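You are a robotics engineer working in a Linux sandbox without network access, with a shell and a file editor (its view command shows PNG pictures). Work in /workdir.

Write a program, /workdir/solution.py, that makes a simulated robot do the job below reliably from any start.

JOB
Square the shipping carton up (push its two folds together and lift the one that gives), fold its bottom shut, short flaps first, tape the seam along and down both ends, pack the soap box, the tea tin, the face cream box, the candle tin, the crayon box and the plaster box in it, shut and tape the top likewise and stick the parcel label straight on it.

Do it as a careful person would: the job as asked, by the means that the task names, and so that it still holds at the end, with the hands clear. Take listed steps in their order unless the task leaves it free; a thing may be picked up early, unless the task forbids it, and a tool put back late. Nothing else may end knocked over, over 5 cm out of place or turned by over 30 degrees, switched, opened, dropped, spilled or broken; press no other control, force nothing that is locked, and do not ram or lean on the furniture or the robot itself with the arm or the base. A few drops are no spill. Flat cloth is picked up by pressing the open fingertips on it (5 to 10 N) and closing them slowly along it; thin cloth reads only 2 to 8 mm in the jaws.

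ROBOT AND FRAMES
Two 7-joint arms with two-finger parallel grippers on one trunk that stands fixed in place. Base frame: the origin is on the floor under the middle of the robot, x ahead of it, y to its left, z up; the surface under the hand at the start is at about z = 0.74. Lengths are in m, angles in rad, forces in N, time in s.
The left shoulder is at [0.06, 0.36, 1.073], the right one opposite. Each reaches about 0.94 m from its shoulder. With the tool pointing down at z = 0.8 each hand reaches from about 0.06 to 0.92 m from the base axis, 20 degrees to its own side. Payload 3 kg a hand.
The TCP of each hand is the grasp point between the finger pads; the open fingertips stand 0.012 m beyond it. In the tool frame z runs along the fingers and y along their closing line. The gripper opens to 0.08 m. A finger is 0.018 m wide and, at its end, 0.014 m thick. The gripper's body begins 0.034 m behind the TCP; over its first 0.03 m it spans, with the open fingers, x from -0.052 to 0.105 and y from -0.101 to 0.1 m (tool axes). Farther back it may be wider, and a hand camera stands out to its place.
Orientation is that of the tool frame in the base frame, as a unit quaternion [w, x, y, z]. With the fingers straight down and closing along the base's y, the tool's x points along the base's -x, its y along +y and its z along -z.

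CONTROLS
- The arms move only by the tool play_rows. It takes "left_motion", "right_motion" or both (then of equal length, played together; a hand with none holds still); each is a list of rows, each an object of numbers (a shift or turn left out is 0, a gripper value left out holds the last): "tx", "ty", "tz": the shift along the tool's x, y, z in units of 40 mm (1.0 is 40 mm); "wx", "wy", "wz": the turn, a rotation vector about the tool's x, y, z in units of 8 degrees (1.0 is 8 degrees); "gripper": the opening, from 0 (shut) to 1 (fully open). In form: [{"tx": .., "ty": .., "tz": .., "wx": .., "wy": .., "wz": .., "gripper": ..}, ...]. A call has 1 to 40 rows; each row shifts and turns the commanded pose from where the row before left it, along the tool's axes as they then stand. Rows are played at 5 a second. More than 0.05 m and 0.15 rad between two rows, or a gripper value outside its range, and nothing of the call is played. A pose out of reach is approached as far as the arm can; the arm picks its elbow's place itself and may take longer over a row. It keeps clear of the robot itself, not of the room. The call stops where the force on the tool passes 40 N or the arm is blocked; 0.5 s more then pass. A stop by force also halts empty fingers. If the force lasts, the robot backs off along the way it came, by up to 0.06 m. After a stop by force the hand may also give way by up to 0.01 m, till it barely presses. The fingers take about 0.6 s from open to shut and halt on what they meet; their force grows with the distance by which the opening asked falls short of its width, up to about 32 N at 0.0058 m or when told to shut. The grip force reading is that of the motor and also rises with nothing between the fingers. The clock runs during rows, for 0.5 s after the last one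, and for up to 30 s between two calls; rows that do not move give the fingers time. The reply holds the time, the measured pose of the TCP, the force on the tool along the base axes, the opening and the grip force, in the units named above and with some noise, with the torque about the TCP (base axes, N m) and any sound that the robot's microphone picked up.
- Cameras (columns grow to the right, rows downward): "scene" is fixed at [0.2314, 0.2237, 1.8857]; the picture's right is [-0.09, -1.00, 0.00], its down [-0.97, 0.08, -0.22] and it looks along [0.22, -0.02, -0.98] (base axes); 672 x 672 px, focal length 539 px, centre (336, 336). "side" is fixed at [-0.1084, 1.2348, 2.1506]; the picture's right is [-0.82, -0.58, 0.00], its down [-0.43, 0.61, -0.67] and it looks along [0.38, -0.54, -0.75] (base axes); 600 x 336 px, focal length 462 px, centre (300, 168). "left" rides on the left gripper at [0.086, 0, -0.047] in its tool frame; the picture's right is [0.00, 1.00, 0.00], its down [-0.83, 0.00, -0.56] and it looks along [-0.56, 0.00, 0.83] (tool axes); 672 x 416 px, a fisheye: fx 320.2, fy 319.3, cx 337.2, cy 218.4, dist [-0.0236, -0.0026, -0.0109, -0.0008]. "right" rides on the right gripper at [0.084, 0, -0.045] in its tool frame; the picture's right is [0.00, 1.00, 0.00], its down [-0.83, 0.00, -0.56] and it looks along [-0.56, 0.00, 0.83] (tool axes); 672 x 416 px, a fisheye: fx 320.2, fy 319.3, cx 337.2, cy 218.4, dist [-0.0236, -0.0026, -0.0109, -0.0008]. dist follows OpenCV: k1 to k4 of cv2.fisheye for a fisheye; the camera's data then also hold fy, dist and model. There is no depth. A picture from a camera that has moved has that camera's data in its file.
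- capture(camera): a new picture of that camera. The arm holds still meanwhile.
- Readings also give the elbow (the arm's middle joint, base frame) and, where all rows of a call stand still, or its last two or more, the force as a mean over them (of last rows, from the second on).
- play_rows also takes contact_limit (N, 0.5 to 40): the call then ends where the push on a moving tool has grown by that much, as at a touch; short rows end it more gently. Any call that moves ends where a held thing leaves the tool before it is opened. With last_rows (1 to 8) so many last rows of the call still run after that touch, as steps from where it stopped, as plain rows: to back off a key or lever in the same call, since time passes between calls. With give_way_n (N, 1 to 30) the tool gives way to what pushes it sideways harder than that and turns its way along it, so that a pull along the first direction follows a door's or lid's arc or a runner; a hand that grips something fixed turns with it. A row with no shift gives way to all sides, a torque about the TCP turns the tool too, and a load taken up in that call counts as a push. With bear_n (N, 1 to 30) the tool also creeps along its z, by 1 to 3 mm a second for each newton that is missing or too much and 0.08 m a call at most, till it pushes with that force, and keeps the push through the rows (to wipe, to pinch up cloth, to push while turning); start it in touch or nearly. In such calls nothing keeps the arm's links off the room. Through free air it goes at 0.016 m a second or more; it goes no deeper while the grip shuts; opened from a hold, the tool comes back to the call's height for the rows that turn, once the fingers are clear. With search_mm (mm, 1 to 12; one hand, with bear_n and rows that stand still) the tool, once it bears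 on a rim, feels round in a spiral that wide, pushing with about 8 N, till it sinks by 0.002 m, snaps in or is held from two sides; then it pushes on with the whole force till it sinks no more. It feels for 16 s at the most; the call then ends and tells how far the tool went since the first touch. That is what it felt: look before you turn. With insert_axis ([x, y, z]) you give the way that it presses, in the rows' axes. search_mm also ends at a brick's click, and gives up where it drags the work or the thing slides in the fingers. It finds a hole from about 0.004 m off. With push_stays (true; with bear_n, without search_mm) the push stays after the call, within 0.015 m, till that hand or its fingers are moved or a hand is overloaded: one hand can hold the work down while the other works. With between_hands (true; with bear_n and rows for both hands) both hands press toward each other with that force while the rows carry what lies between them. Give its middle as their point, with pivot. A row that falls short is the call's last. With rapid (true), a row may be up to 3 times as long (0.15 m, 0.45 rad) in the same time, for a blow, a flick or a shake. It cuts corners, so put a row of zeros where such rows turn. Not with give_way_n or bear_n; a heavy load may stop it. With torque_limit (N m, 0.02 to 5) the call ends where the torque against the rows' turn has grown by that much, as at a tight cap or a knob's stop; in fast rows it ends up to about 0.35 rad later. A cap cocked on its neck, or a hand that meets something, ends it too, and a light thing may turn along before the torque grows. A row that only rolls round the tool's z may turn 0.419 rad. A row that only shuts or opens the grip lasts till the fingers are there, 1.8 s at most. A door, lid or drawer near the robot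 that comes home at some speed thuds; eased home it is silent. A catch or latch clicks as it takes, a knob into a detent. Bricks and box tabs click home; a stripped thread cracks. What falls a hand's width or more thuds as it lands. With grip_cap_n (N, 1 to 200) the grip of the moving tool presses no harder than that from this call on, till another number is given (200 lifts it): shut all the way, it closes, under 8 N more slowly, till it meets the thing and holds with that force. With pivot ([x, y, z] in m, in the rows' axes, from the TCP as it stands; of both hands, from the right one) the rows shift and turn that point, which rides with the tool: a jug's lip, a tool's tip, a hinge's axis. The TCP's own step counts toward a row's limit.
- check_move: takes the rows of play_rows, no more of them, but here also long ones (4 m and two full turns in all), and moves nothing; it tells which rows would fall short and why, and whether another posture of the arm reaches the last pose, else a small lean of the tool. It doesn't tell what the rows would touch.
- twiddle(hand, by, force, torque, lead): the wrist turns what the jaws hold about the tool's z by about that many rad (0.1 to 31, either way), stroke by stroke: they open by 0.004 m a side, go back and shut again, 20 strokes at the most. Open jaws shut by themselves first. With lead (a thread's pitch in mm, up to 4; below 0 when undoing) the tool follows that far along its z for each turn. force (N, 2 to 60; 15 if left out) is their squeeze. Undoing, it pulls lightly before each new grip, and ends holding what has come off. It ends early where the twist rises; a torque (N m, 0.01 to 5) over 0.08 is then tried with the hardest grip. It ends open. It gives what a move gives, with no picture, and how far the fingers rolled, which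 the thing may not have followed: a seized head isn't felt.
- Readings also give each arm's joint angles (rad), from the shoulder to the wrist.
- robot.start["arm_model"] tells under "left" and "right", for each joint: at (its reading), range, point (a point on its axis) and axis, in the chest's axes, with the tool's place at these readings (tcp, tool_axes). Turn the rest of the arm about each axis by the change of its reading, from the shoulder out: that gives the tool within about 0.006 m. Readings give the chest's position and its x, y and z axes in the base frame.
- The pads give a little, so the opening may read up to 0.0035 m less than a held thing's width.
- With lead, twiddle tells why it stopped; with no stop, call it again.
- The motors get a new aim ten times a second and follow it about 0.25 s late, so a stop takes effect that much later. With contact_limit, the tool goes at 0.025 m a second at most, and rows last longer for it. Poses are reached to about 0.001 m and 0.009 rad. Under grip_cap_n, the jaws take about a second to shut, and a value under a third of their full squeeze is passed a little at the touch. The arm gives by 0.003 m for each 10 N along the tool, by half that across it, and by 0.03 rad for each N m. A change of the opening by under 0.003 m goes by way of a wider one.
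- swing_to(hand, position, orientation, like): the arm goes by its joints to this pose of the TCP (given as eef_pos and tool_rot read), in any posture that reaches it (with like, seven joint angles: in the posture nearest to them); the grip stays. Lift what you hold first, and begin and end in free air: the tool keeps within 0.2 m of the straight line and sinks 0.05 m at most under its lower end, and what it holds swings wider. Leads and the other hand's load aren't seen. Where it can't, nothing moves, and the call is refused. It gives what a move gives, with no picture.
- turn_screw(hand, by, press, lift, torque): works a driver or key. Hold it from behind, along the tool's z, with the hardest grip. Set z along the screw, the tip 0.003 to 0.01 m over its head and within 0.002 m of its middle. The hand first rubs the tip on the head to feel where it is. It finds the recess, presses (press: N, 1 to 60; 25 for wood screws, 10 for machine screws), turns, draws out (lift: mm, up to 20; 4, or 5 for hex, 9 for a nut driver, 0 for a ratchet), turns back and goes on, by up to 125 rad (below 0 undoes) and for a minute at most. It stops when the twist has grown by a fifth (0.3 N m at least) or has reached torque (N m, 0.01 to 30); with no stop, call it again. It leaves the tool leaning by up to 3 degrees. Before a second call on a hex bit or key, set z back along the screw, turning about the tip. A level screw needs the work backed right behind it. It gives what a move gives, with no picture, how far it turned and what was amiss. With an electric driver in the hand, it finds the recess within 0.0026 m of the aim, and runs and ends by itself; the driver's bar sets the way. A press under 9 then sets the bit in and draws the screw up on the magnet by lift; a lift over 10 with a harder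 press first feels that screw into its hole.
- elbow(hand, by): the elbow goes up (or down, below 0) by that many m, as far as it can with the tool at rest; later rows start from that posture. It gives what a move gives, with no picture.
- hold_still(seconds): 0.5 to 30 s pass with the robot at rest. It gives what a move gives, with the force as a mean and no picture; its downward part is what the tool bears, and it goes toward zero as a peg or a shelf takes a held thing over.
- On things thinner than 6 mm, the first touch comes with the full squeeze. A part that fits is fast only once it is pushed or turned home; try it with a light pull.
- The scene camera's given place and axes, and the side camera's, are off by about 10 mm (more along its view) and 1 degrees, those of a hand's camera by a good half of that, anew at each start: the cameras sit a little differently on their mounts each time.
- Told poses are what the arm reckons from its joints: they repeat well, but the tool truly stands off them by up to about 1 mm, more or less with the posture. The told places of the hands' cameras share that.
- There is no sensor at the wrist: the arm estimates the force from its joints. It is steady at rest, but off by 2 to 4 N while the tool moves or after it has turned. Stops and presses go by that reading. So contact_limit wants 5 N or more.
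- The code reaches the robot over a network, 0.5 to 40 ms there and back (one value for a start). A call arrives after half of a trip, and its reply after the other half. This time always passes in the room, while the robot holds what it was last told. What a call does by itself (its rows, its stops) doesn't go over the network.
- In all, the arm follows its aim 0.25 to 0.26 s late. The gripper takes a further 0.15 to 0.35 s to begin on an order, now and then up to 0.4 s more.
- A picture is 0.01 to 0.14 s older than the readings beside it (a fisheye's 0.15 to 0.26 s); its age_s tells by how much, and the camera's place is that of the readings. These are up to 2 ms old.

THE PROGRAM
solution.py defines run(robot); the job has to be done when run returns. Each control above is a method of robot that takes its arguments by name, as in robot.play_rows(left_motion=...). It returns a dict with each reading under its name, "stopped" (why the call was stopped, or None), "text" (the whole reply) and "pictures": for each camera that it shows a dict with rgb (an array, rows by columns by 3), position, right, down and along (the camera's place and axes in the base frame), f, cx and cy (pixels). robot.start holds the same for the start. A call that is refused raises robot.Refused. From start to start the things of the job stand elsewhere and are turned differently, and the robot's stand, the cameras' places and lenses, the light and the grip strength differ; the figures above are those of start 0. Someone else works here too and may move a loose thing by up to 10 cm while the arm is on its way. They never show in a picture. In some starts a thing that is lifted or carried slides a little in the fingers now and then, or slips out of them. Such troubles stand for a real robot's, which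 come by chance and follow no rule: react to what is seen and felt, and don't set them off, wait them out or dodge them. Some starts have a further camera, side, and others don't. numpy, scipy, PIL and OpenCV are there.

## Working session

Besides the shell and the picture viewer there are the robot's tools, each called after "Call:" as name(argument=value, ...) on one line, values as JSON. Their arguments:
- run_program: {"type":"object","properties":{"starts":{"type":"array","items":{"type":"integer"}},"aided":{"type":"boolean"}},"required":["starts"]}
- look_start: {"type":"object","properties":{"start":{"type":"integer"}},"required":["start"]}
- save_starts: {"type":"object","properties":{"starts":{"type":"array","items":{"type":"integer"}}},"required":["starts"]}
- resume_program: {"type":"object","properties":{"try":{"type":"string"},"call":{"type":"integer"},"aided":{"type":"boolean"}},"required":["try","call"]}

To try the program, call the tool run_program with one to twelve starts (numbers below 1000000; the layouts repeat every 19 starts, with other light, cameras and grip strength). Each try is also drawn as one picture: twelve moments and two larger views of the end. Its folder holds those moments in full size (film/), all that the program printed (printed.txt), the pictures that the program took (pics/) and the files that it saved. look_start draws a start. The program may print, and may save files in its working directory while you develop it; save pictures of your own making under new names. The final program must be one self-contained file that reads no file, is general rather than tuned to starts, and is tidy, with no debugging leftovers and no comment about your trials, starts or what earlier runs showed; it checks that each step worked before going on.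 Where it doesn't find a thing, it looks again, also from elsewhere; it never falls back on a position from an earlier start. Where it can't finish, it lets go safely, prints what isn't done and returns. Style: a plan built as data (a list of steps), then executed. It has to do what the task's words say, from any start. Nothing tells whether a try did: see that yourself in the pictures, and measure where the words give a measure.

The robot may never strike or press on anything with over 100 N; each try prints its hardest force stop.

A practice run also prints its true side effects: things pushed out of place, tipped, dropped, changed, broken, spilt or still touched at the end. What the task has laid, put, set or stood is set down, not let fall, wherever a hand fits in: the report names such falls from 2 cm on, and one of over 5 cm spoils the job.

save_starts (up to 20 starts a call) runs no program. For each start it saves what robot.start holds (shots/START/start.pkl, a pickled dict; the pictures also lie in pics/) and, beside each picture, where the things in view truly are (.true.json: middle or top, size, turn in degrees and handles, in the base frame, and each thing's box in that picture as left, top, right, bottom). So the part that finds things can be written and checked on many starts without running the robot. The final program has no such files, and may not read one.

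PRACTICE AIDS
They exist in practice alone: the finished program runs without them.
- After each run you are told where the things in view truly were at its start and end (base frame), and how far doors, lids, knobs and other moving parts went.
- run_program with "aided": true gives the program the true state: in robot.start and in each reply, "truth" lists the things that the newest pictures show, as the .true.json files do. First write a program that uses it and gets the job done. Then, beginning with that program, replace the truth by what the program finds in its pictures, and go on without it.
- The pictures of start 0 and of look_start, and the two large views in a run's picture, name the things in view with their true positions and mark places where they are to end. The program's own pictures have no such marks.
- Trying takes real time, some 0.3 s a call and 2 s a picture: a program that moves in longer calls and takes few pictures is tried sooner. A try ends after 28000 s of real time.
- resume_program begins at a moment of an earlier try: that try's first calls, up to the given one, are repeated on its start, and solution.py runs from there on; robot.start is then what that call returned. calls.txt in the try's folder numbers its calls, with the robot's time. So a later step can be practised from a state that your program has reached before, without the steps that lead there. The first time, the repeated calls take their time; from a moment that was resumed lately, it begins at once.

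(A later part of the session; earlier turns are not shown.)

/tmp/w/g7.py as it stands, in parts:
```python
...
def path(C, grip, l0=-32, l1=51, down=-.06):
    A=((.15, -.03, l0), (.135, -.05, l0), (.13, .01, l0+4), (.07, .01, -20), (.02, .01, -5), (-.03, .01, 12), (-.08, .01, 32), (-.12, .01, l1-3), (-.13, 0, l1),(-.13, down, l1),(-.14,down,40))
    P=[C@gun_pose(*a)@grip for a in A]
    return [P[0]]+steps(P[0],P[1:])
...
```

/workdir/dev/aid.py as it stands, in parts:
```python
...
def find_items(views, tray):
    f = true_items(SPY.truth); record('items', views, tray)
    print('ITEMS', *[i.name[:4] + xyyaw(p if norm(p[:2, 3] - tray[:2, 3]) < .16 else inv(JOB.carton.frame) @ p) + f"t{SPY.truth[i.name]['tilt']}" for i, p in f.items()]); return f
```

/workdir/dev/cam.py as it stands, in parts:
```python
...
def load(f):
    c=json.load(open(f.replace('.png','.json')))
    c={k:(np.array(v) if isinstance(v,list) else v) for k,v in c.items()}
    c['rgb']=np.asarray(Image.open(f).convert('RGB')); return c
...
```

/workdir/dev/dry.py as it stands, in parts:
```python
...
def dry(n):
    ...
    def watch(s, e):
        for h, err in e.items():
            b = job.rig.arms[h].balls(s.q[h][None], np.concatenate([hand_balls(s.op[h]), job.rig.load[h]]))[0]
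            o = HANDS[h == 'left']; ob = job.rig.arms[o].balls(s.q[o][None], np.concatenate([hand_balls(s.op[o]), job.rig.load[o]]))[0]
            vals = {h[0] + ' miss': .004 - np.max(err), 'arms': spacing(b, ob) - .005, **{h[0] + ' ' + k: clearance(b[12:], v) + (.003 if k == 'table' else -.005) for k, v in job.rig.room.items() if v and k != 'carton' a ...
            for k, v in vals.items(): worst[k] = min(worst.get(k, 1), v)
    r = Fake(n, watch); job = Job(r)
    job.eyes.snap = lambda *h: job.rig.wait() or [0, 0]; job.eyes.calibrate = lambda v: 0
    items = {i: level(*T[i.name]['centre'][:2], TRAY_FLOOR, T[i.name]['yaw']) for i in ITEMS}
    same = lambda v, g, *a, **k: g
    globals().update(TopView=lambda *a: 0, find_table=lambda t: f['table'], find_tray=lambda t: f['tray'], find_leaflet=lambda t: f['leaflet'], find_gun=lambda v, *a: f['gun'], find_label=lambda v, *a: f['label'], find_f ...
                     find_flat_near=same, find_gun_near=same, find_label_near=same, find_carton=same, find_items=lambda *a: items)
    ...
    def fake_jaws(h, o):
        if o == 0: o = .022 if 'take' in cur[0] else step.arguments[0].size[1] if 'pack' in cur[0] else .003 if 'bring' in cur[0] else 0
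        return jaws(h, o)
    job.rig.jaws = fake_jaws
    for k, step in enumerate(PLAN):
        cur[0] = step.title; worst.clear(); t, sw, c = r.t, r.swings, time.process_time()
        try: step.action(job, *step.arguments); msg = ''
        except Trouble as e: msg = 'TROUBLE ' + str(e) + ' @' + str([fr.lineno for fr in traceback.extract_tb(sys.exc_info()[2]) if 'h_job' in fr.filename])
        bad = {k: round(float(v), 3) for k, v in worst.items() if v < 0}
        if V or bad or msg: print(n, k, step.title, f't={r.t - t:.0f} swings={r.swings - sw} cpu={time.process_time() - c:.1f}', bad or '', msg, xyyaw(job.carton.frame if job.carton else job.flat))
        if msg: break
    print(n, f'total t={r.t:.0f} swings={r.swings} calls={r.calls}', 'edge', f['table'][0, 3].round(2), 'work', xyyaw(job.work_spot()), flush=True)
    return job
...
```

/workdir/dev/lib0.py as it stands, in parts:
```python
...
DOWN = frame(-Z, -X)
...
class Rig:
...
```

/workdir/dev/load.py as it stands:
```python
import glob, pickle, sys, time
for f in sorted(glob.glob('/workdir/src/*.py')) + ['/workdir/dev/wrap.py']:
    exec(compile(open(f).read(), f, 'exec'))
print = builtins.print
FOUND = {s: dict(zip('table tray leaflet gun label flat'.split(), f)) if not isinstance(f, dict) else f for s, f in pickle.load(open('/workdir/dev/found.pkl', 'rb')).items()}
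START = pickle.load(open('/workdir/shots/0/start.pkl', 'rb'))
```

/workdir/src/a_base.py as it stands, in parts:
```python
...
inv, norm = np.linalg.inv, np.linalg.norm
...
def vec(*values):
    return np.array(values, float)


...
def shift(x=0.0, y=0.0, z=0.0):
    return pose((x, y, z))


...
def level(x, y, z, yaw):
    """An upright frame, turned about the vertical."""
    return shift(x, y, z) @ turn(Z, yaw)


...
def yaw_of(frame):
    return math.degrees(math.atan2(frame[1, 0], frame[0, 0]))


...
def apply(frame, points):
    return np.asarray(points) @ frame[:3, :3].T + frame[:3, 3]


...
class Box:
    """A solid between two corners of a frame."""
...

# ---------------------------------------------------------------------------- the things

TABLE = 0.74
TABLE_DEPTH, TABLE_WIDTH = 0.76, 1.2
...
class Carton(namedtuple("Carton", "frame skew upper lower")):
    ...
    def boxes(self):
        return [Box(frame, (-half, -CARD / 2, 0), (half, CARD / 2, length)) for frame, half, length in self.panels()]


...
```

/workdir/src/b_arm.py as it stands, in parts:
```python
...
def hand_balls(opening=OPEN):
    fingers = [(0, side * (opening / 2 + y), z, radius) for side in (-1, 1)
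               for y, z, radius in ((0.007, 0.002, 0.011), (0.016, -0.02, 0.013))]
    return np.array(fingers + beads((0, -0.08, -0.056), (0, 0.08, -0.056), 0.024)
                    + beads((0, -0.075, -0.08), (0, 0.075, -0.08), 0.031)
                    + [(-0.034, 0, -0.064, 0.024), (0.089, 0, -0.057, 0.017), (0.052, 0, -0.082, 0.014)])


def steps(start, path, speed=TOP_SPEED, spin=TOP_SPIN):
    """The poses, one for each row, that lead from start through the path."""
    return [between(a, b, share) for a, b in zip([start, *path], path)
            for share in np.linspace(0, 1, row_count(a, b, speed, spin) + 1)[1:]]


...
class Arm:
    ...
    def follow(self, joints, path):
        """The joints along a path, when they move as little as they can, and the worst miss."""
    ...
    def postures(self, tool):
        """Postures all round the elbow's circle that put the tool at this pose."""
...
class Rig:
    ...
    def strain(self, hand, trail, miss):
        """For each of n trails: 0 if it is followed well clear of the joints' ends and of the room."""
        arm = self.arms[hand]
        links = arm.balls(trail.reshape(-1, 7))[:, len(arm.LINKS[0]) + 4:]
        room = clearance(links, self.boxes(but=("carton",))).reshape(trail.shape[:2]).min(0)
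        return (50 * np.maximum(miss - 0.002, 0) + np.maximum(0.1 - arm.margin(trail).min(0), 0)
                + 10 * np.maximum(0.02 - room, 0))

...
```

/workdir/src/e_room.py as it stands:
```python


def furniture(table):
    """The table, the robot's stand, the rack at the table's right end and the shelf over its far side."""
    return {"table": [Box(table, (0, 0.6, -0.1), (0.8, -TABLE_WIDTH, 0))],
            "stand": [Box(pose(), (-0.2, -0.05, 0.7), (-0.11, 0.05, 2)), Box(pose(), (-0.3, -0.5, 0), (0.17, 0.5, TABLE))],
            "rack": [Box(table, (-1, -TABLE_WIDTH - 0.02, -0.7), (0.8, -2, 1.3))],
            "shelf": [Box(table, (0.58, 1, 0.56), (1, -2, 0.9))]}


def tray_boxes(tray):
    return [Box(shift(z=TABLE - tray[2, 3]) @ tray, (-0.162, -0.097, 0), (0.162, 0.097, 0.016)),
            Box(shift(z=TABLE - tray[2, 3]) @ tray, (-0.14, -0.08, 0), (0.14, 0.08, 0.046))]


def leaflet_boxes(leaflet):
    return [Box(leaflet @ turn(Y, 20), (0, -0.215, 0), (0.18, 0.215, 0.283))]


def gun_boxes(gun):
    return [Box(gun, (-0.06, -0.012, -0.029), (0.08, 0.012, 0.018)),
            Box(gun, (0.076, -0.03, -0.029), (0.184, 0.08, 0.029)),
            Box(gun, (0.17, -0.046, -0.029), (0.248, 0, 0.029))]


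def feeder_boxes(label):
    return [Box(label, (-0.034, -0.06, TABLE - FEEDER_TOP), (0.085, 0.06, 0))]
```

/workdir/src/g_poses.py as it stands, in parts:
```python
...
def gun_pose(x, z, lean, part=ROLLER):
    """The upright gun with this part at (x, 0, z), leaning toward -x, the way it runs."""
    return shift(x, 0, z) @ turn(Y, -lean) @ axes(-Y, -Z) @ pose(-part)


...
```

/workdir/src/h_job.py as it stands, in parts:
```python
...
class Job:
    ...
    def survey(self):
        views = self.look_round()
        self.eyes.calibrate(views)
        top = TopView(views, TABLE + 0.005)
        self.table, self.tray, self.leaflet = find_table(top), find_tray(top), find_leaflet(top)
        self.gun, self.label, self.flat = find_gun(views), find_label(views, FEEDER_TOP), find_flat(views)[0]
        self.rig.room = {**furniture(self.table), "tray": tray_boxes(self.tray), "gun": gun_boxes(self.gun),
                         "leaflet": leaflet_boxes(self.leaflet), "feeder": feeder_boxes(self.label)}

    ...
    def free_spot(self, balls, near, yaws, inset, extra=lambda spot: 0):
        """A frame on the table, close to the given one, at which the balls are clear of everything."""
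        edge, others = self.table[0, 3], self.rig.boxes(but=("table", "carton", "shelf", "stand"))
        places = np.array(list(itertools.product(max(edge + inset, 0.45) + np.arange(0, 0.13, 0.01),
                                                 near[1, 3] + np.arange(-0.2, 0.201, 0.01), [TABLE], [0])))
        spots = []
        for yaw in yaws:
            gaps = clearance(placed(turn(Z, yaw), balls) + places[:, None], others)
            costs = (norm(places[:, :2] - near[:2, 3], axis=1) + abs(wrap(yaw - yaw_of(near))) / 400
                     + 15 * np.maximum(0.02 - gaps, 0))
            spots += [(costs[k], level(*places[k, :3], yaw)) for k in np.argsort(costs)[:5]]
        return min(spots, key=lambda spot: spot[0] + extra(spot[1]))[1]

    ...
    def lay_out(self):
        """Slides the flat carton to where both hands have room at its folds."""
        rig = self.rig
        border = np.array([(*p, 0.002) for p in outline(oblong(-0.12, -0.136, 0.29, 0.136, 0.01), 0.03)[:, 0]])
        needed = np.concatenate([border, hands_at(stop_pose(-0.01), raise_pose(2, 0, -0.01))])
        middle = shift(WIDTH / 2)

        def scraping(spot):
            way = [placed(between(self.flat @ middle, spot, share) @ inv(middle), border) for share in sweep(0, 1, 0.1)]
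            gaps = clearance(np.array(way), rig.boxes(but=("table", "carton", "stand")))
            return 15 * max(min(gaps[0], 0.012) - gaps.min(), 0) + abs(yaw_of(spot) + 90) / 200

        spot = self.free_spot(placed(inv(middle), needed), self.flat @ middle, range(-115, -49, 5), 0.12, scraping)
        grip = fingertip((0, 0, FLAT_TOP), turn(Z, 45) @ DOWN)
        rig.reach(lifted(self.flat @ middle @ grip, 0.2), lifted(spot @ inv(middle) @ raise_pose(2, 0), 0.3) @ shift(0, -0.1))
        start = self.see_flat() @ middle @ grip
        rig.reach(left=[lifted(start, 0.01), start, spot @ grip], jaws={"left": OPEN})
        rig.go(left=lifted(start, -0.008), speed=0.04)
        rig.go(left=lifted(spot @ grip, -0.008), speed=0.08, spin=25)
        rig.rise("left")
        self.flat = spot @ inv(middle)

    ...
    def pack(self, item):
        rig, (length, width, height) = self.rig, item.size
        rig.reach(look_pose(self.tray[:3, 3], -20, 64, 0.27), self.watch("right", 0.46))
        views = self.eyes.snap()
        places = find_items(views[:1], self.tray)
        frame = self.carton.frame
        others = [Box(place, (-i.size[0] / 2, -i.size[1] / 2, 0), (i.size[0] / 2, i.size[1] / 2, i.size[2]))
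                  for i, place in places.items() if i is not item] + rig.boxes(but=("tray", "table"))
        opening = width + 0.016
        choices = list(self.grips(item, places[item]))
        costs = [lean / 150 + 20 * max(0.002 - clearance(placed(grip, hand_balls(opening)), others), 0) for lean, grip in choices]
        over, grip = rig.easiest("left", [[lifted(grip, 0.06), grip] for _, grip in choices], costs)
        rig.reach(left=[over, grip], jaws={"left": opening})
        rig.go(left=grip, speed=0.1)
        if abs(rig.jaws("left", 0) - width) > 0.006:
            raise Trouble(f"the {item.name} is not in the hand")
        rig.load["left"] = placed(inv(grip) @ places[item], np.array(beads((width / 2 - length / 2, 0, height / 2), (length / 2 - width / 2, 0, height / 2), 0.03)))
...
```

View /workdir/pics/plan.png

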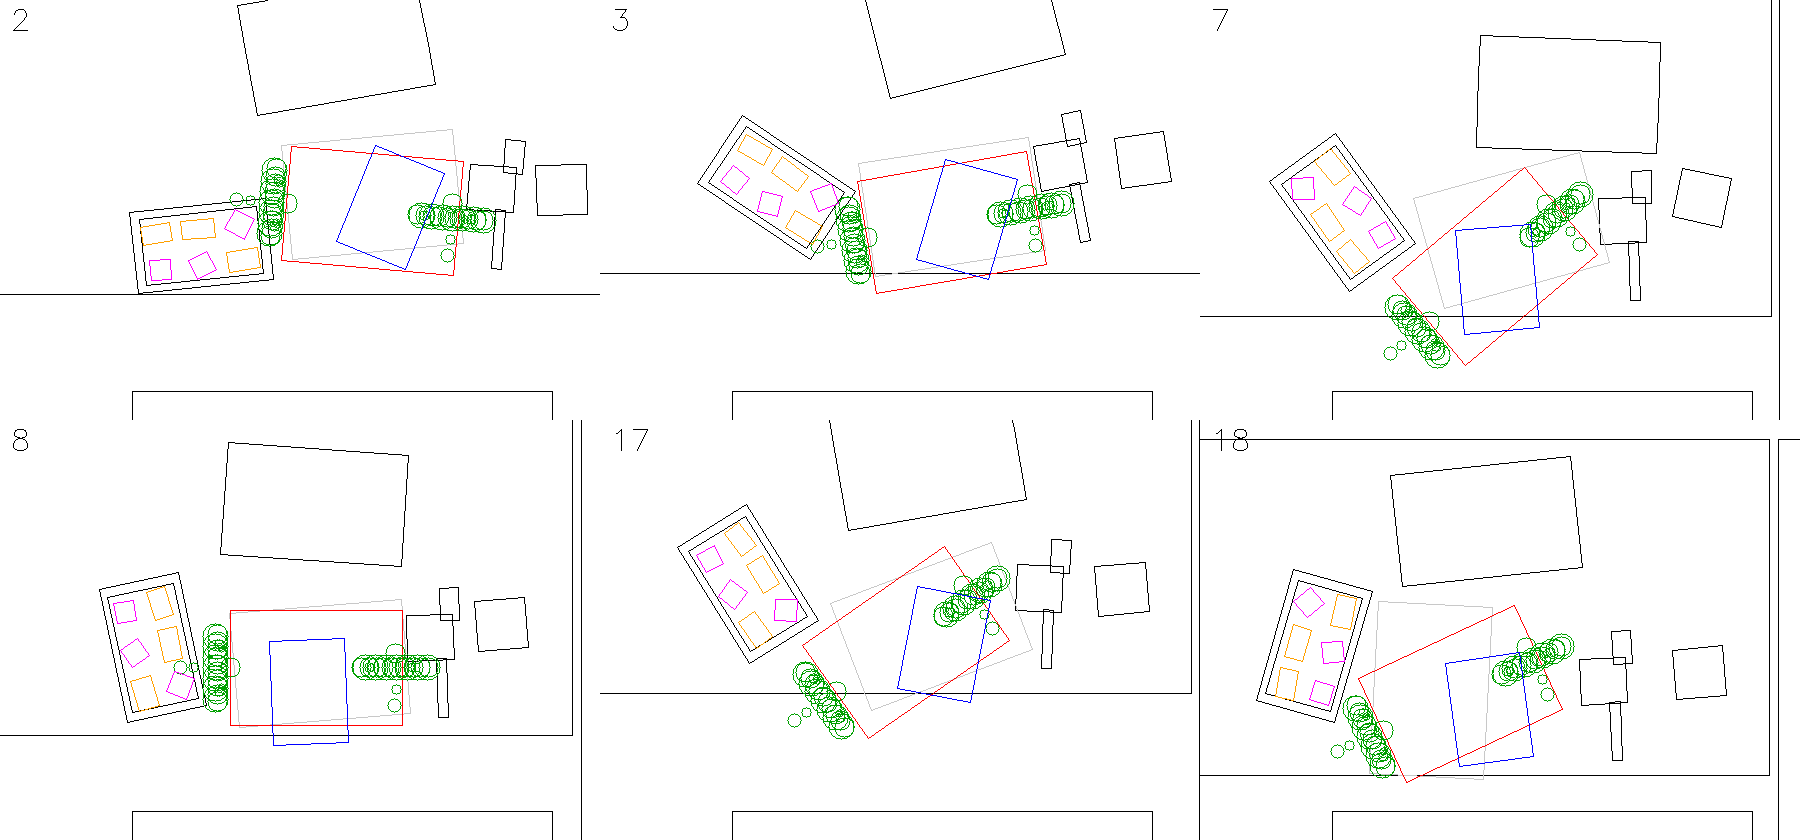

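```bash
cd /workdir; python3 - <<'EOF'
s=open('src/a_base.py').read()
s=s.replace('''

# ---------------------------------------------------------------------------- the things''','''

class Drum(Box):
    """The upright cylinder inside a box."""

    def distance(self, points):
        local = self.local(points)
        beyond = np.stack([norm(local[..., :2], axis=-1), np.abs(local[..., 2])], -1) - self.half[1:]
        return norm(np.maximum(beyond, 0), axis=-1) + np.minimum(beyond.max(-1), 0)


# ---------------------------------------------------------------------------- the things''')
open('src/a_base.py','w').write(s)
s=open('src/e_room.py').read()
s=s.replace('''0.016)),
            Box(shift(z=TABLE - tray[2, 3]) @ tray, (-0.14, -0.08, 0), (0.14, 0.08, 0.046))]''','''0.016))]


def item_boxes(places):
    return [(Drum if item.round else Box)(place, vec(*item.size) * (-0.5, -0.5, 0), vec(*item.size) * (0.5, 0.5, 1))
            for item, place in places.items()]''').replace("Box(gun, (0.076, -0.03,","Drum(gun, (0.076, -0.028,")
open('src/e_room.py','w').write(s)
s=open('src/h_job.py').read()
s=s.replace('''"feeder": feeder_boxes(self.label)}''','''"feeder": feeder_boxes(self.label),
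                         "items": item_boxes(find_items(views, self.tray))}''')
s=s.replace("15 * np.maximum(0.02 - gaps, 0))","15 * np.maximum(0.008 - gaps, 0) + 2 * np.maximum(0.025 - gaps, 0))")
s=s.replace('''            return 15 * max(min(gaps[0], 0.012) - gaps.min(), 0) + abs(yaw_of(spot) + 90) / 200''','''            overhang = self.table[0, 3] - apply(spot, (-0.205, -0.07, 0))[0]
            return 15 * max(min(gaps[0], 0.012) - gaps.min(), overhang, 0) + (yaw_of(spot) + 90) ** 2 / 4000''').replace("range(-115, -49, 5)","range(-110, -64, 5)")
s=s.replace('''        others = [Box(place, (-i.size[0] / 2, -i.size[1] / 2, 0), (i.size[0] / 2, i.size[1] / 2, i.size[2]))
                  for i, place in places.items() if i is not item] + rig.boxes(but=("tray", "table"))
''','''        rig.room["items"] = item_boxes({other: place for other, place in places.items() if other is not item})
        others = rig.boxes(but=("tray", "table"))
''')
open('src/h_job.py','w').write(s)
s=open('dev/dry.py').read()
s=s.replace("for k, v in vals.items(): worst[k] = min(worst.get(k, 1), v)","""for k, v in vals.items():
                if v < worst.get(k, (0,))[0]:
                    own = job.rig.arms[h].owner + [7] * 99; tag = ''
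                    if k == 'arms': i, j = np.unravel_index((norm(b[:, None, :3] - ob[:, :3], axis=-1) - b[:, None, 3] - ob[:, 3]).argmin(), (len(b), len(ob))); tag = f'{h[0]}{own[i]}-{own[j]}'
                    elif 'miss' not in k: tag = own[12 + np.min([x.distance(b[12:, :3]) - b[12:, 3] for x in job.rig.room[k[2:]]], 0).argmin()]
                    worst[k] = (round(float(v), 3), tag, *[fr.lineno for fr in traceback.extract_stack() if 'h_job' in fr.filename])""")
s=s.replace("bad = {k: round(float(v), 3) for k, v in worst.items() if v < 0}","bad = {k: v for k, v in worst.items() if v[0] < -.002}").replace("np.concatenate([hand_balls(s.op[h]), job.rig.load[h]]))[0]\n","np.concatenate([hand_balls(s.op[h]), job.rig.load[h] * (1, 1, 1, .4 if h == 'left' else 1)]))[0]\n")
open('dev/dry.py','w').write(s)
EOF
export OMP_NUM_THREADS=1; (python3 dev/dry.py 0 1 2 3 4 6 >/tmp/w/o1 & python3 dev/dry.py 7 8 9 10 12 17 18 > /tmp/w/o2; wait); cat /tmp/w/o1 /tmp/w/o2 | cut -c1-220
```

```text
0 8 tape the bottom t=31 swings=0 cpu=1.0 {'r rack': (-0.011, 2, 320)}  (0.4129,0.1253,0.9280,8.0)
0 9 put the tape gun back t=15 swings=1 cpu=0.4 {'r rack': (-0.031, 2, 328)}  (0.4129,0.1253,0.9280,8.0)
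0 13 spread the top's long flaps t=23 swings=3 cpu=1.1 {'arms': (-0.034, 'r7-7', 229)}  (0.4129,0.1253,0.8455,8.0)
0 14 pack the soap box t=27 swings=2 cpu=0.7 {'l items': (-0.005, 7, 362)}  (0.4129,0.1253,0.8455,8.0)
0 18 pack the crayon box t=21 swings=0 cpu=0.2 {'l items': (-0.004, 7, 362)}  (0.4129,0.1253,0.8455,8.0)
0 21 fold the top's long flaps t=37 swings=4 cpu=2.0 {'r rack': (-0.006, 3, 262), 'r stand': (-0.019, 3, 276)}  (0.4129,0.1253,0.8455,8.0)
0 23 tape the top t=0 swings=0 cpu=0.9  TROUBLE the right arm finds no clear way @[306] (0.4129,0.1253,0.8455,8.0)
0 total t=463 swings=21 calls=276 edge 0.25 work (0.4129,0.1253,0.7400,8.0)
1 8 tape the bottom t=32 swings=1 cpu=0.6 {'r rack': (-0.008, 2, 320)}  (0.3955,0.1375,0.9280,10.0)
1 9 put the tape gun back t=17 swings=2 cpu=0.7 {'r rack': (-0.026, 2, 328)}  (0.3955,0.1375,0.9280,10.0)
1 13 spread the top's long flaps t=20 swings=2 cpu=0.8 {'arms': (-0.034, 'r7-7', 229)}  (0.3955,0.1375,0.8455,10.0)
1 14 pack the soap box t=22 swings=1 cpu=0.3 {'l items': (-0.003, 7, 362)}  (0.3955,0.1375,0.8455,10.0)
1 19 pack the plaster box t=17 swings=1 cpu=0.3 {'l items': (-0.003, 7, 362)}  (0.3955,0.1375,0.8455,10.0)
1 21 fold the top's long flaps t=30 swings=3 cpu=2.0  TROUBLE the right arm finds no clear way @[276] (0.3955,0.1375,0.8455,10.0)
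1 total t=447 swings=22 calls=268 edge 0.25 work (0.3955,0.1375,0.7400,10.0)
2 9 put the tape gun back t=21 swings=3 cpu=1.3 {'arms': (-0.01, 'r7-7', 328)}  (0.6123,-0.1256,0.9280,-23.0)
2 10 turn the carton upright t=0 swings=0 cpu=0.7  TROUBLE the left arm finds no clear way @[205, 157] (0.6123,-0.1256,0.9280,-23.0)
2 total t=173 swings=4 calls=100 edge 0.4 work (0.6123,-0.1256,0.7400,-23.0)
3 5 fold the bottom's short flaps t=11 swings=0 cpu=0.1 {'arms': (-0.04, 'r4-5', 249)}  (0.5795,-0.0600,0.9280,-16.0)
3 13 spread the top's long flaps t=12 swings=0 cpu=0.1 {'arms': (-0.034, 'r7-7', 229)}  (0.5795,-0.0600,0.8455,-16.0)
3 18 pack the crayon box t=24 swings=0 cpu=0.2 {'l items': (-0.003, 7, 362)}  (0.5795,-0.0600,0.8455,-16.0)
3 20 fold the top's short flaps t=0 swings=0 cpu=0.2  TROUBLE the right arm finds no clear way @[245] (0.5795,-0.0600,0.8455,-16.0)
3 total t=360 swings=4 calls=221 edge 0.45 work (0.5795,-0.0600,0.7400,-16.0)
4 5 fold the bottom's short flaps t=11 swings=0 cpu=0.1 {'arms': (-0.009, 'l5-4', 246)}  (0.5632,-0.0333,0.9280,-13.0)
4 13 spread the top's long flaps t=16 swings=1 cpu=0.5 {'arms': (-0.034, 'r7-7', 229)}  (0.5632,-0.0333,0.8455,-13.0)
4 14 pack the soap box t=21 swings=0 cpu=0.2 {'l items': (-0.005, 7, 362)}  (0.5632,-0.0333,0.8455,-13.0)
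4 18 pack the crayon box t=21 swings=0 cpu=0.2 {'l items': (-0.003, 7, 362)}  (0.5632,-0.0333,0.8455,-13.0)
4 20 fold the top's short flaps t=0 swings=0 cpu=0.2  TROUBLE the right arm finds no clear way @[245] (0.5632,-0.0333,0.8455,-13.0)
4 total t=359 swings=5 calls=222 edge 0.45 work (0.5632,-0.0333,0.7400,-13.0)
6 13 spread the top's long flaps t=19 swings=2 cpu=0.9 {'arms': (-0.034, 'r7-7', 229)}  (0.4376,0.1063,0.8455,5.0)
6 14 pack the soap box t=27 swings=1 cpu=0.3 {'l items': (-0.003, 7, 362)}  (0.4376,0.1063,0.8455,5.0)
6 18 pack the crayon box t=22 swings=0 cpu=0.2 {'l items': (-0.003, 7, 362)}  (0.4376,0.1063,0.8455,5.0)
6 21 fold the top's long flaps t=35 swings=2 cpu=1.4 {'r stand': (-0.014, 3, 276)}  (0.4376,0.1063,0.8455,5.0)
6 23 tape the top t=32 swings=2 cpu=1.4 {'r leaflet': (-0.01, 7, 307)}  (0.4376,0.1063,0.8455,5.0)
6 total t=508 swings=11 calls=301 edge 0.3 work (0.4376,0.1063,0.7400,5.0)
7 13 spread the top's long flaps t=19 swings=2 cpu=0.8 {'arms': (-0.034, 'r7-7', 229)}  (0.4375,0.1064,0.8455,5.0)
7 14 pack the soap box t=27 swings=1 cpu=0.3 {'l items': (-0.003, 7, 362)}  (0.4375,0.1064,0.8455,5.0)
7 20 fold the top's short flaps t=18 swings=1 cpu=0.3 {'arms': (-0.032, 'r5-3', 246)}  (0.4375,0.1064,0.8455,5.0)
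7 21 fold the top's long flaps t=35 swings=2 cpu=1.3 {'r stand': (-0.014, 3, 276)}  (0.4375,0.1064,0.8455,5.0)
7 23 tape the top t=31 swings=1 cpu=1.0 {'r leaflet': (-0.017, 7, 307)}  (0.4375,0.1064,0.8455,5.0)
7 total t=521 swings=13 calls=308 edge 0.35 work (0.4375,0.1064,0.7400,5.0)
8 13 spread the top's long flaps t=23 swings=2 cpu=1.0 {'arms': (-0.034, 'r7-7', 229)}  (0.4548,0.0784,0.8455,2.0)
8 14 pack the soap box t=26 swings=1 cpu=0.7 {'l items': (-0.005, 7, 362)}  (0.4548,0.0784,0.8455,2.0)
8 21 fold the top's long flaps t=35 swings=2 cpu=1.3 {'r stand': (-0.009, 3, 276)}  (0.4548,0.0784,0.8455,2.0)
8 23 tape the top t=31 swings=1 cpu=0.9 {'r leaflet': (-0.016, 7, 307), 'arms': (-0.01, 'r7-4', 317)}  (0.4548,0.0784,0.8455,2.0)
8 24 put the tape gun back t=18 swings=2 cpu=0.6 {'r rack': (-0.019, 2, 328)}  (0.4548,0.0784,0.8455,2.0)
8 total t=532 swings=19 calls=315 edge 0.35 work (0.4548,0.0784,0.7400,2.0)
9 9 put the tape gun back t=12 swings=0 cpu=0.3 {'r rack': (-0.009, 3, 328)}  (0.4187,0.0830,0.9280,5.0)
9 13 spread the top's long flaps t=23 swings=3 cpu=1.2 {'arms': (-0.034, 'r7-7', 229)}  (0.4187,0.0830,0.8455,5.0)
9 14 pack the soap box t=27 swings=1 cpu=0.7 {'l items': (-0.005, 7, 362)}  (0.4187,0.0830,0.8455,5.0)
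9 18 pack the crayon box t=21 swings=0 cpu=0.2 {'l items': (-0.003, 7, 362)}  (0.4187,0.0830,0.8455,5.0)
9 21 fold the top's long flaps t=35 swings=2 cpu=1.3 {'arms': (-0.005, 'l5-4', 273), 'r stand': (-0.019, 3, 276)}  (0.4187,0.0830,0.8455,5.0)
9 23 tape the top t=30 swings=1 cpu=0.8 {'r leaflet': (-0.005, 7, 307)}  (0.4187,0.0830,0.8455,5.0)
9 total t=515 swings=13 calls=304 edge 0.3 work (0.4187,0.0830,0.7400,5.0)
10 7 take the tape gun t=7 swings=0 cpu=0.0 {'r feeder': (-0.01, 7, 292)}  (0.4771,0.0287,0.9280,-3.0)
10 9 put the tape gun back t=12 swings=0 cpu=0.1 {'r feeder': (-0.01, 7, 331)}  (0.4771,0.0287,0.9280,-3.0)
10 13 spread the top's long flaps t=16 swings=1 cpu=0.5 {'arms': (-0.034, 'r7-7', 229)}  (0.4771,0.0287,0.8455,-3.0)
10 14 pack the soap box t=23 swings=0 cpu=0.2 {'l items': (-0.003, 7, 362)}  (0.4771,0.0287,0.8455,-3.0)
10 18 pack the crayon box t=21 swings=0 cpu=0.2 {'l items': (-0.003, 7, 362)}  (0.4771,0.0287,0.8455,-3.0)
10 22 take the tape gun t=10 swings=1 cpu=0.4 {'r feeder': (-0.01, 7, 292)}  (0.4771,0.0287,0.8455,-3.0)
10 24 put the tape gun back t=13 swings=0 cpu=0.1 {'r feeder': (-0.01, 7, 331)}  (0.4771,0.0287,0.8455,-3.0)
10 total t=512 swings=11 calls=301 edge 0.35 work (0.4771,0.0287,0.7400,-3.0)
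12 5 fold the bottom's short flaps t=16 swings=1 cpu=0.3 {'arms': (-0.016, 'r5-4', 249)}  (0.5196,0.0257,0.9280,-6.0)
12 13 spread the top's long flaps t=23 swings=2 cpu=1.1 {'arms': (-0.034, 'r7-7', 229)}  (0.5196,0.0257,0.8455,-6.0)
12 14 pack the soap box t=25 swings=1 cpu=0.3 {'l items': (-0.004, 7, 362)}  (0.5196,0.0257,0.8455,-6.0)
12 19 pack the plaster box t=16 swings=0 cpu=0.2 {'l items': (-0.003, 7, 362)}  (0.5196,0.0257,0.8455,-6.0)
12 20 fold the top's short flaps t=14 swings=0 cpu=0.2 {'l miss': (-0.007, '', 245), 'arms': (-0.026, 'l3-5', 246)}  (0.5196,0.0257,0.8455,-6.0)
12 23 tape the top t=28 swings=0 cpu=0.2 {'r leaflet': (-0.023, 7, 307)}  (0.5196,0.0257,0.8455,-6.0)
12 total t=514 swings=12 calls=306 edge 0.4 work (0.5196,0.0257,0.7400,-6.0)
17 2 square the carton up t=35 swings=1 cpu=0.3 {'l tray': (-0.003, 7, 130)}  (0.5510,0.0925,0.8285,-90.0)
17 5 fold the bottom's short flaps t=11 swings=0 cpu=0.1 {'arms': (-0.024, 'l5-4', 246)}  (0.5739,-0.0132,0.9280,-12.0)
17 12 spread the top's short flaps t=10 swings=0 cpu=0.1 {'arms': (-0.004, 'l5-4', 228)}  (0.5739,-0.0132,0.8455,-12.0)
17 13 spread the top's long flaps t=16 swings=1 cpu=0.3 {'arms': (-0.034, 'r7-7', 229)}  (0.5739,-0.0132,0.8455,-12.0)
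17 14 pack the soap box t=23 swings=0 cpu=0.2 {'l items': (-0.003, 7, 362)}  (0.5739,-0.0132,0.8455,-12.0)
17 18 pack the crayon box t=23 swings=0 cpu=0.2 {'l items': (-0.003, 7, 362)}  (0.5739,-0.0132,0.8455,-12.0)
17 20 fold the top's short flaps t=0 swings=0 cpu=0.2  TROUBLE the right arm finds no clear way @[245] (0.5739,-0.0132,0.8455,-12.0)
17 total t=362 swings=5 calls=221 edge 0.45 work (0.5739,-0.0132,0.7400,-12.0)
18 13 spread the top's long flaps t=20 swings=2 cpu=0.8 {'arms': (-0.034, 'r7-7', 229)}  (0.4127,0.1253,0.8455,8.0)
18 14 pack the soap box t=22 swings=1 cpu=0.6 {'l items': (-0.003, 7, 362)}  (0.4127,0.1253,0.8455,8.0)
18 19 pack the plaster box t=16 swings=0 cpu=0.2 {'l items': (-0.003, 7, 362)}  (0.4127,0.1253,0.8455,8.0)
18 21 fold the top's long flaps t=29 swings=1 cpu=1.4 {'arms': (-0.013, 'l5-4', 273)} TROUBLE the right arm finds no clear way @[276] (0.4127,0.1253,0.8455,8.0)
18 total t=417 swings=10 calls=245 edge 0.26 work (0.4127,0.1253,0.7400,8.0)
```

```bash
cd /workdir; cat > /tmp/w/t2.py <<'EOF'
exec(open('/workdir/dev/load.py').read())
class R: start=START
rig=Rig(R)
G=shift(.04,0,-.016)@DOWN
ST=[(0.146,-0.02,-30),(0.14,-0.052,-35),(0.129,0,-35),(0.10,.009,-25),(.02,.009,-25),(-.05,.009,12),(-.118,.009,50),(-.131,0,53),(-.131,-.07,53),(-.15,-.06,35),(-.15,.03,35)]
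def best(path):
    arm=rig.arms['right']; ends=arm.postures(path[0])
    if not len(ends): return ' -- '
    ends=ends[::len(ends)//25+1]
    tr,miss=arm.follow(ends,steps(path[0],path)); s=rig.strain('right',tr,miss); ok=s<.03
    return f'ok{ok.sum():2d}' if ok.any() else f'{min(s.min(),9):.2f}'
rig.room=furniture(shift(.25,.70,TABLE))
ys=range(-15,26,5); print('           ',*[f'{y:9d}' for y in ys])
for x,y in eval(sys.argv[1]):
    print(f'{x:.2f} {y:5.2f}',*['/'.join(best([level(x,y,rim,yaw)@gun_pose(*s)@G for s in ST]) for rim in (UPRIGHT_RIM,UPTURNED_RIM)) for yaw in ys],f'R={math.hypot(x-.06,y+.36):.2f} az={math.degrees(math.atan2(y+.36,x-.06)):.0f}',flush=True)
EOF
export OMP_NUM_THREADS=1; python3 /tmp/w/t2.py "[(x,y) for x in (.37,.41) for y in (.08,.12,.16,.2,.24)]" > /tmp/w/o1 & python3 /tmp/w/t2.py "[(.46,y) for y in (.04,.08,.12,.16)]+[(.52,y) for y in (0,.04,.08)]+[(.57,y) for y in (-.06,-.02,.02)]" > /tmp/w/o2; wait; cat /tmp/w/o1 /tmp/w/o2
```

```text
                  -15       -10        -5         0         5        10        15        20        25
0.37  0.08 6.04/8.13 4.46/9.00 3.78/7.48 0.74/2.99 0.23/0.69 0.43/0.95 0.99/1.20 1.28/1.42 1.72/2.13 R=0.54 az=55
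0.37  0.12 8.70/8.52 9.00/6.12 6.54/7.05 1.84/2.89 0.09/0.41 ok 2/0.17 0.04/0.09 0.09/0.49 0.15/1.04 R=0.57 az=57
0.37  0.16 4.59/8.20 9.00/7.46 3.29/6.16 1.79/2.69 0.52/0.18 ok 4/ok 1 ok 3/0.19 ok 2/0.05 0.78/0.03 R=0.61 az=59
0.37  0.20 5.38/7.58 9.00/8.08 5.18/5.81 0.92/2.99 ok 1/0.30 ok 4/ok 4 ok 6/ok 2 0.44/ok 2  -- / --  R=0.64 az=61
0.37  0.24 9.00/9.00 9.00/8.47 6.87/9.00 4.52/4.59 ok 1/1.14 ok 4/ok 5 9.00/ok 6  -- / --   -- / --  R=0.68 az=63
0.41  0.08 9.00/6.64 6.28/8.04 0.66/3.36 0.08/0.44 ok 1/0.22 0.07/0.32 0.14/1.10 0.43/1.55 0.10/2.36 R=0.56 az=51
0.41  0.12 9.00/7.63 6.08/4.91 2.04/2.92 0.38/0.31 ok 3/ok 1 ok 3/ok 1 ok 2/0.05 ok 2/0.05 1.09/0.32 R=0.59 az=54
0.41  0.16 9.00/8.33 5.48/7.34 2.07/2.82 0.20/1.14 ok 3/ok 2 ok 4/ok 2 ok 5/ok 1 2.24/0.22  -- / --  R=0.63 az=56
0.41  0.20 4.76/8.36 4.85/8.21 4.38/4.94 0.06/1.25 ok 3/ok 4 ok 5/ok 6  -- /0.44  -- / --   -- / --  R=0.66 az=58
0.41  0.24 9.00/9.00 8.68/9.00 5.68/7.18 0.08/1.21 ok 4/ok 1  -- /0.61  -- / --   -- / --   -- / --  R=0.69 az=60
                  -15       -10        -5         0         5        10        15        20        25
0.46  0.04 3.19/5.72 1.04/1.32 ok 1/0.09 0.03/0.08 0.07/0.32 0.10/1.06 0.29/1.74 0.08/2.46  -- /1.06 R=0.57 az=45
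0.46  0.08 4.89/4.70 2.58/2.86 0.07/0.10 ok 4/ok 1 ok 2/ok 2 ok 2/0.05 ok 2/0.06  -- /0.56  -- / --  R=0.59 az=48
0.46  0.12 5.47/6.42 1.53/2.98 0.39/0.15 ok 3/ok 2 ok 3/ok 2 ok 3/ok 3  -- /0.43  -- / --   -- / --  R=0.62 az=50
0.46  0.16 6.13/9.00 3.78/3.42 0.12/1.22 ok 2/ok 5 ok 4/ok 4  -- /0.23  -- / --   -- / --   -- / --  R=0.66 az=52
0.52  0.00 0.10/0.17 ok 3/ok 1 ok 2/ok 1 ok 1/0.08 0.04/0.10 0.40/0.09  -- / --   -- / --   -- / --  R=0.58 az=38
0.52  0.04 0.84/1.65 ok 3/ok 2 ok 4/ok 2 ok 3/ok 2 ok 3/ok 1  -- /0.58  -- / --   -- / --   -- / --  R=0.61 az=41
0.52  0.08 0.85/2.91 0.05/0.05 ok 4/ok 2 ok 4/ok 2 1.29/0.43  -- / --   -- / --   -- / --   -- / --  R=0.64 az=44
0.57 -0.06 ok 3/ok 1 ok 3/ok 1 ok 1/0.06 0.13/0.08  -- / --   -- / --   -- / --   -- / --   -- / --  R=0.59 az=30
0.57 -0.02 ok 4/ok 2 ok 3/ok 1 ok 2/ok 2 0.80/ok 1  -- / --   -- / --   -- / --   -- / --   -- / --  R=0.61 az=34
0.57  0.02 ok 3/ok 4 ok 4/ok 2 ok 3/ok 2  -- /1.94  -- / --   -- / --   -- / --   -- / --   -- / --  R=0.64 az=37
```

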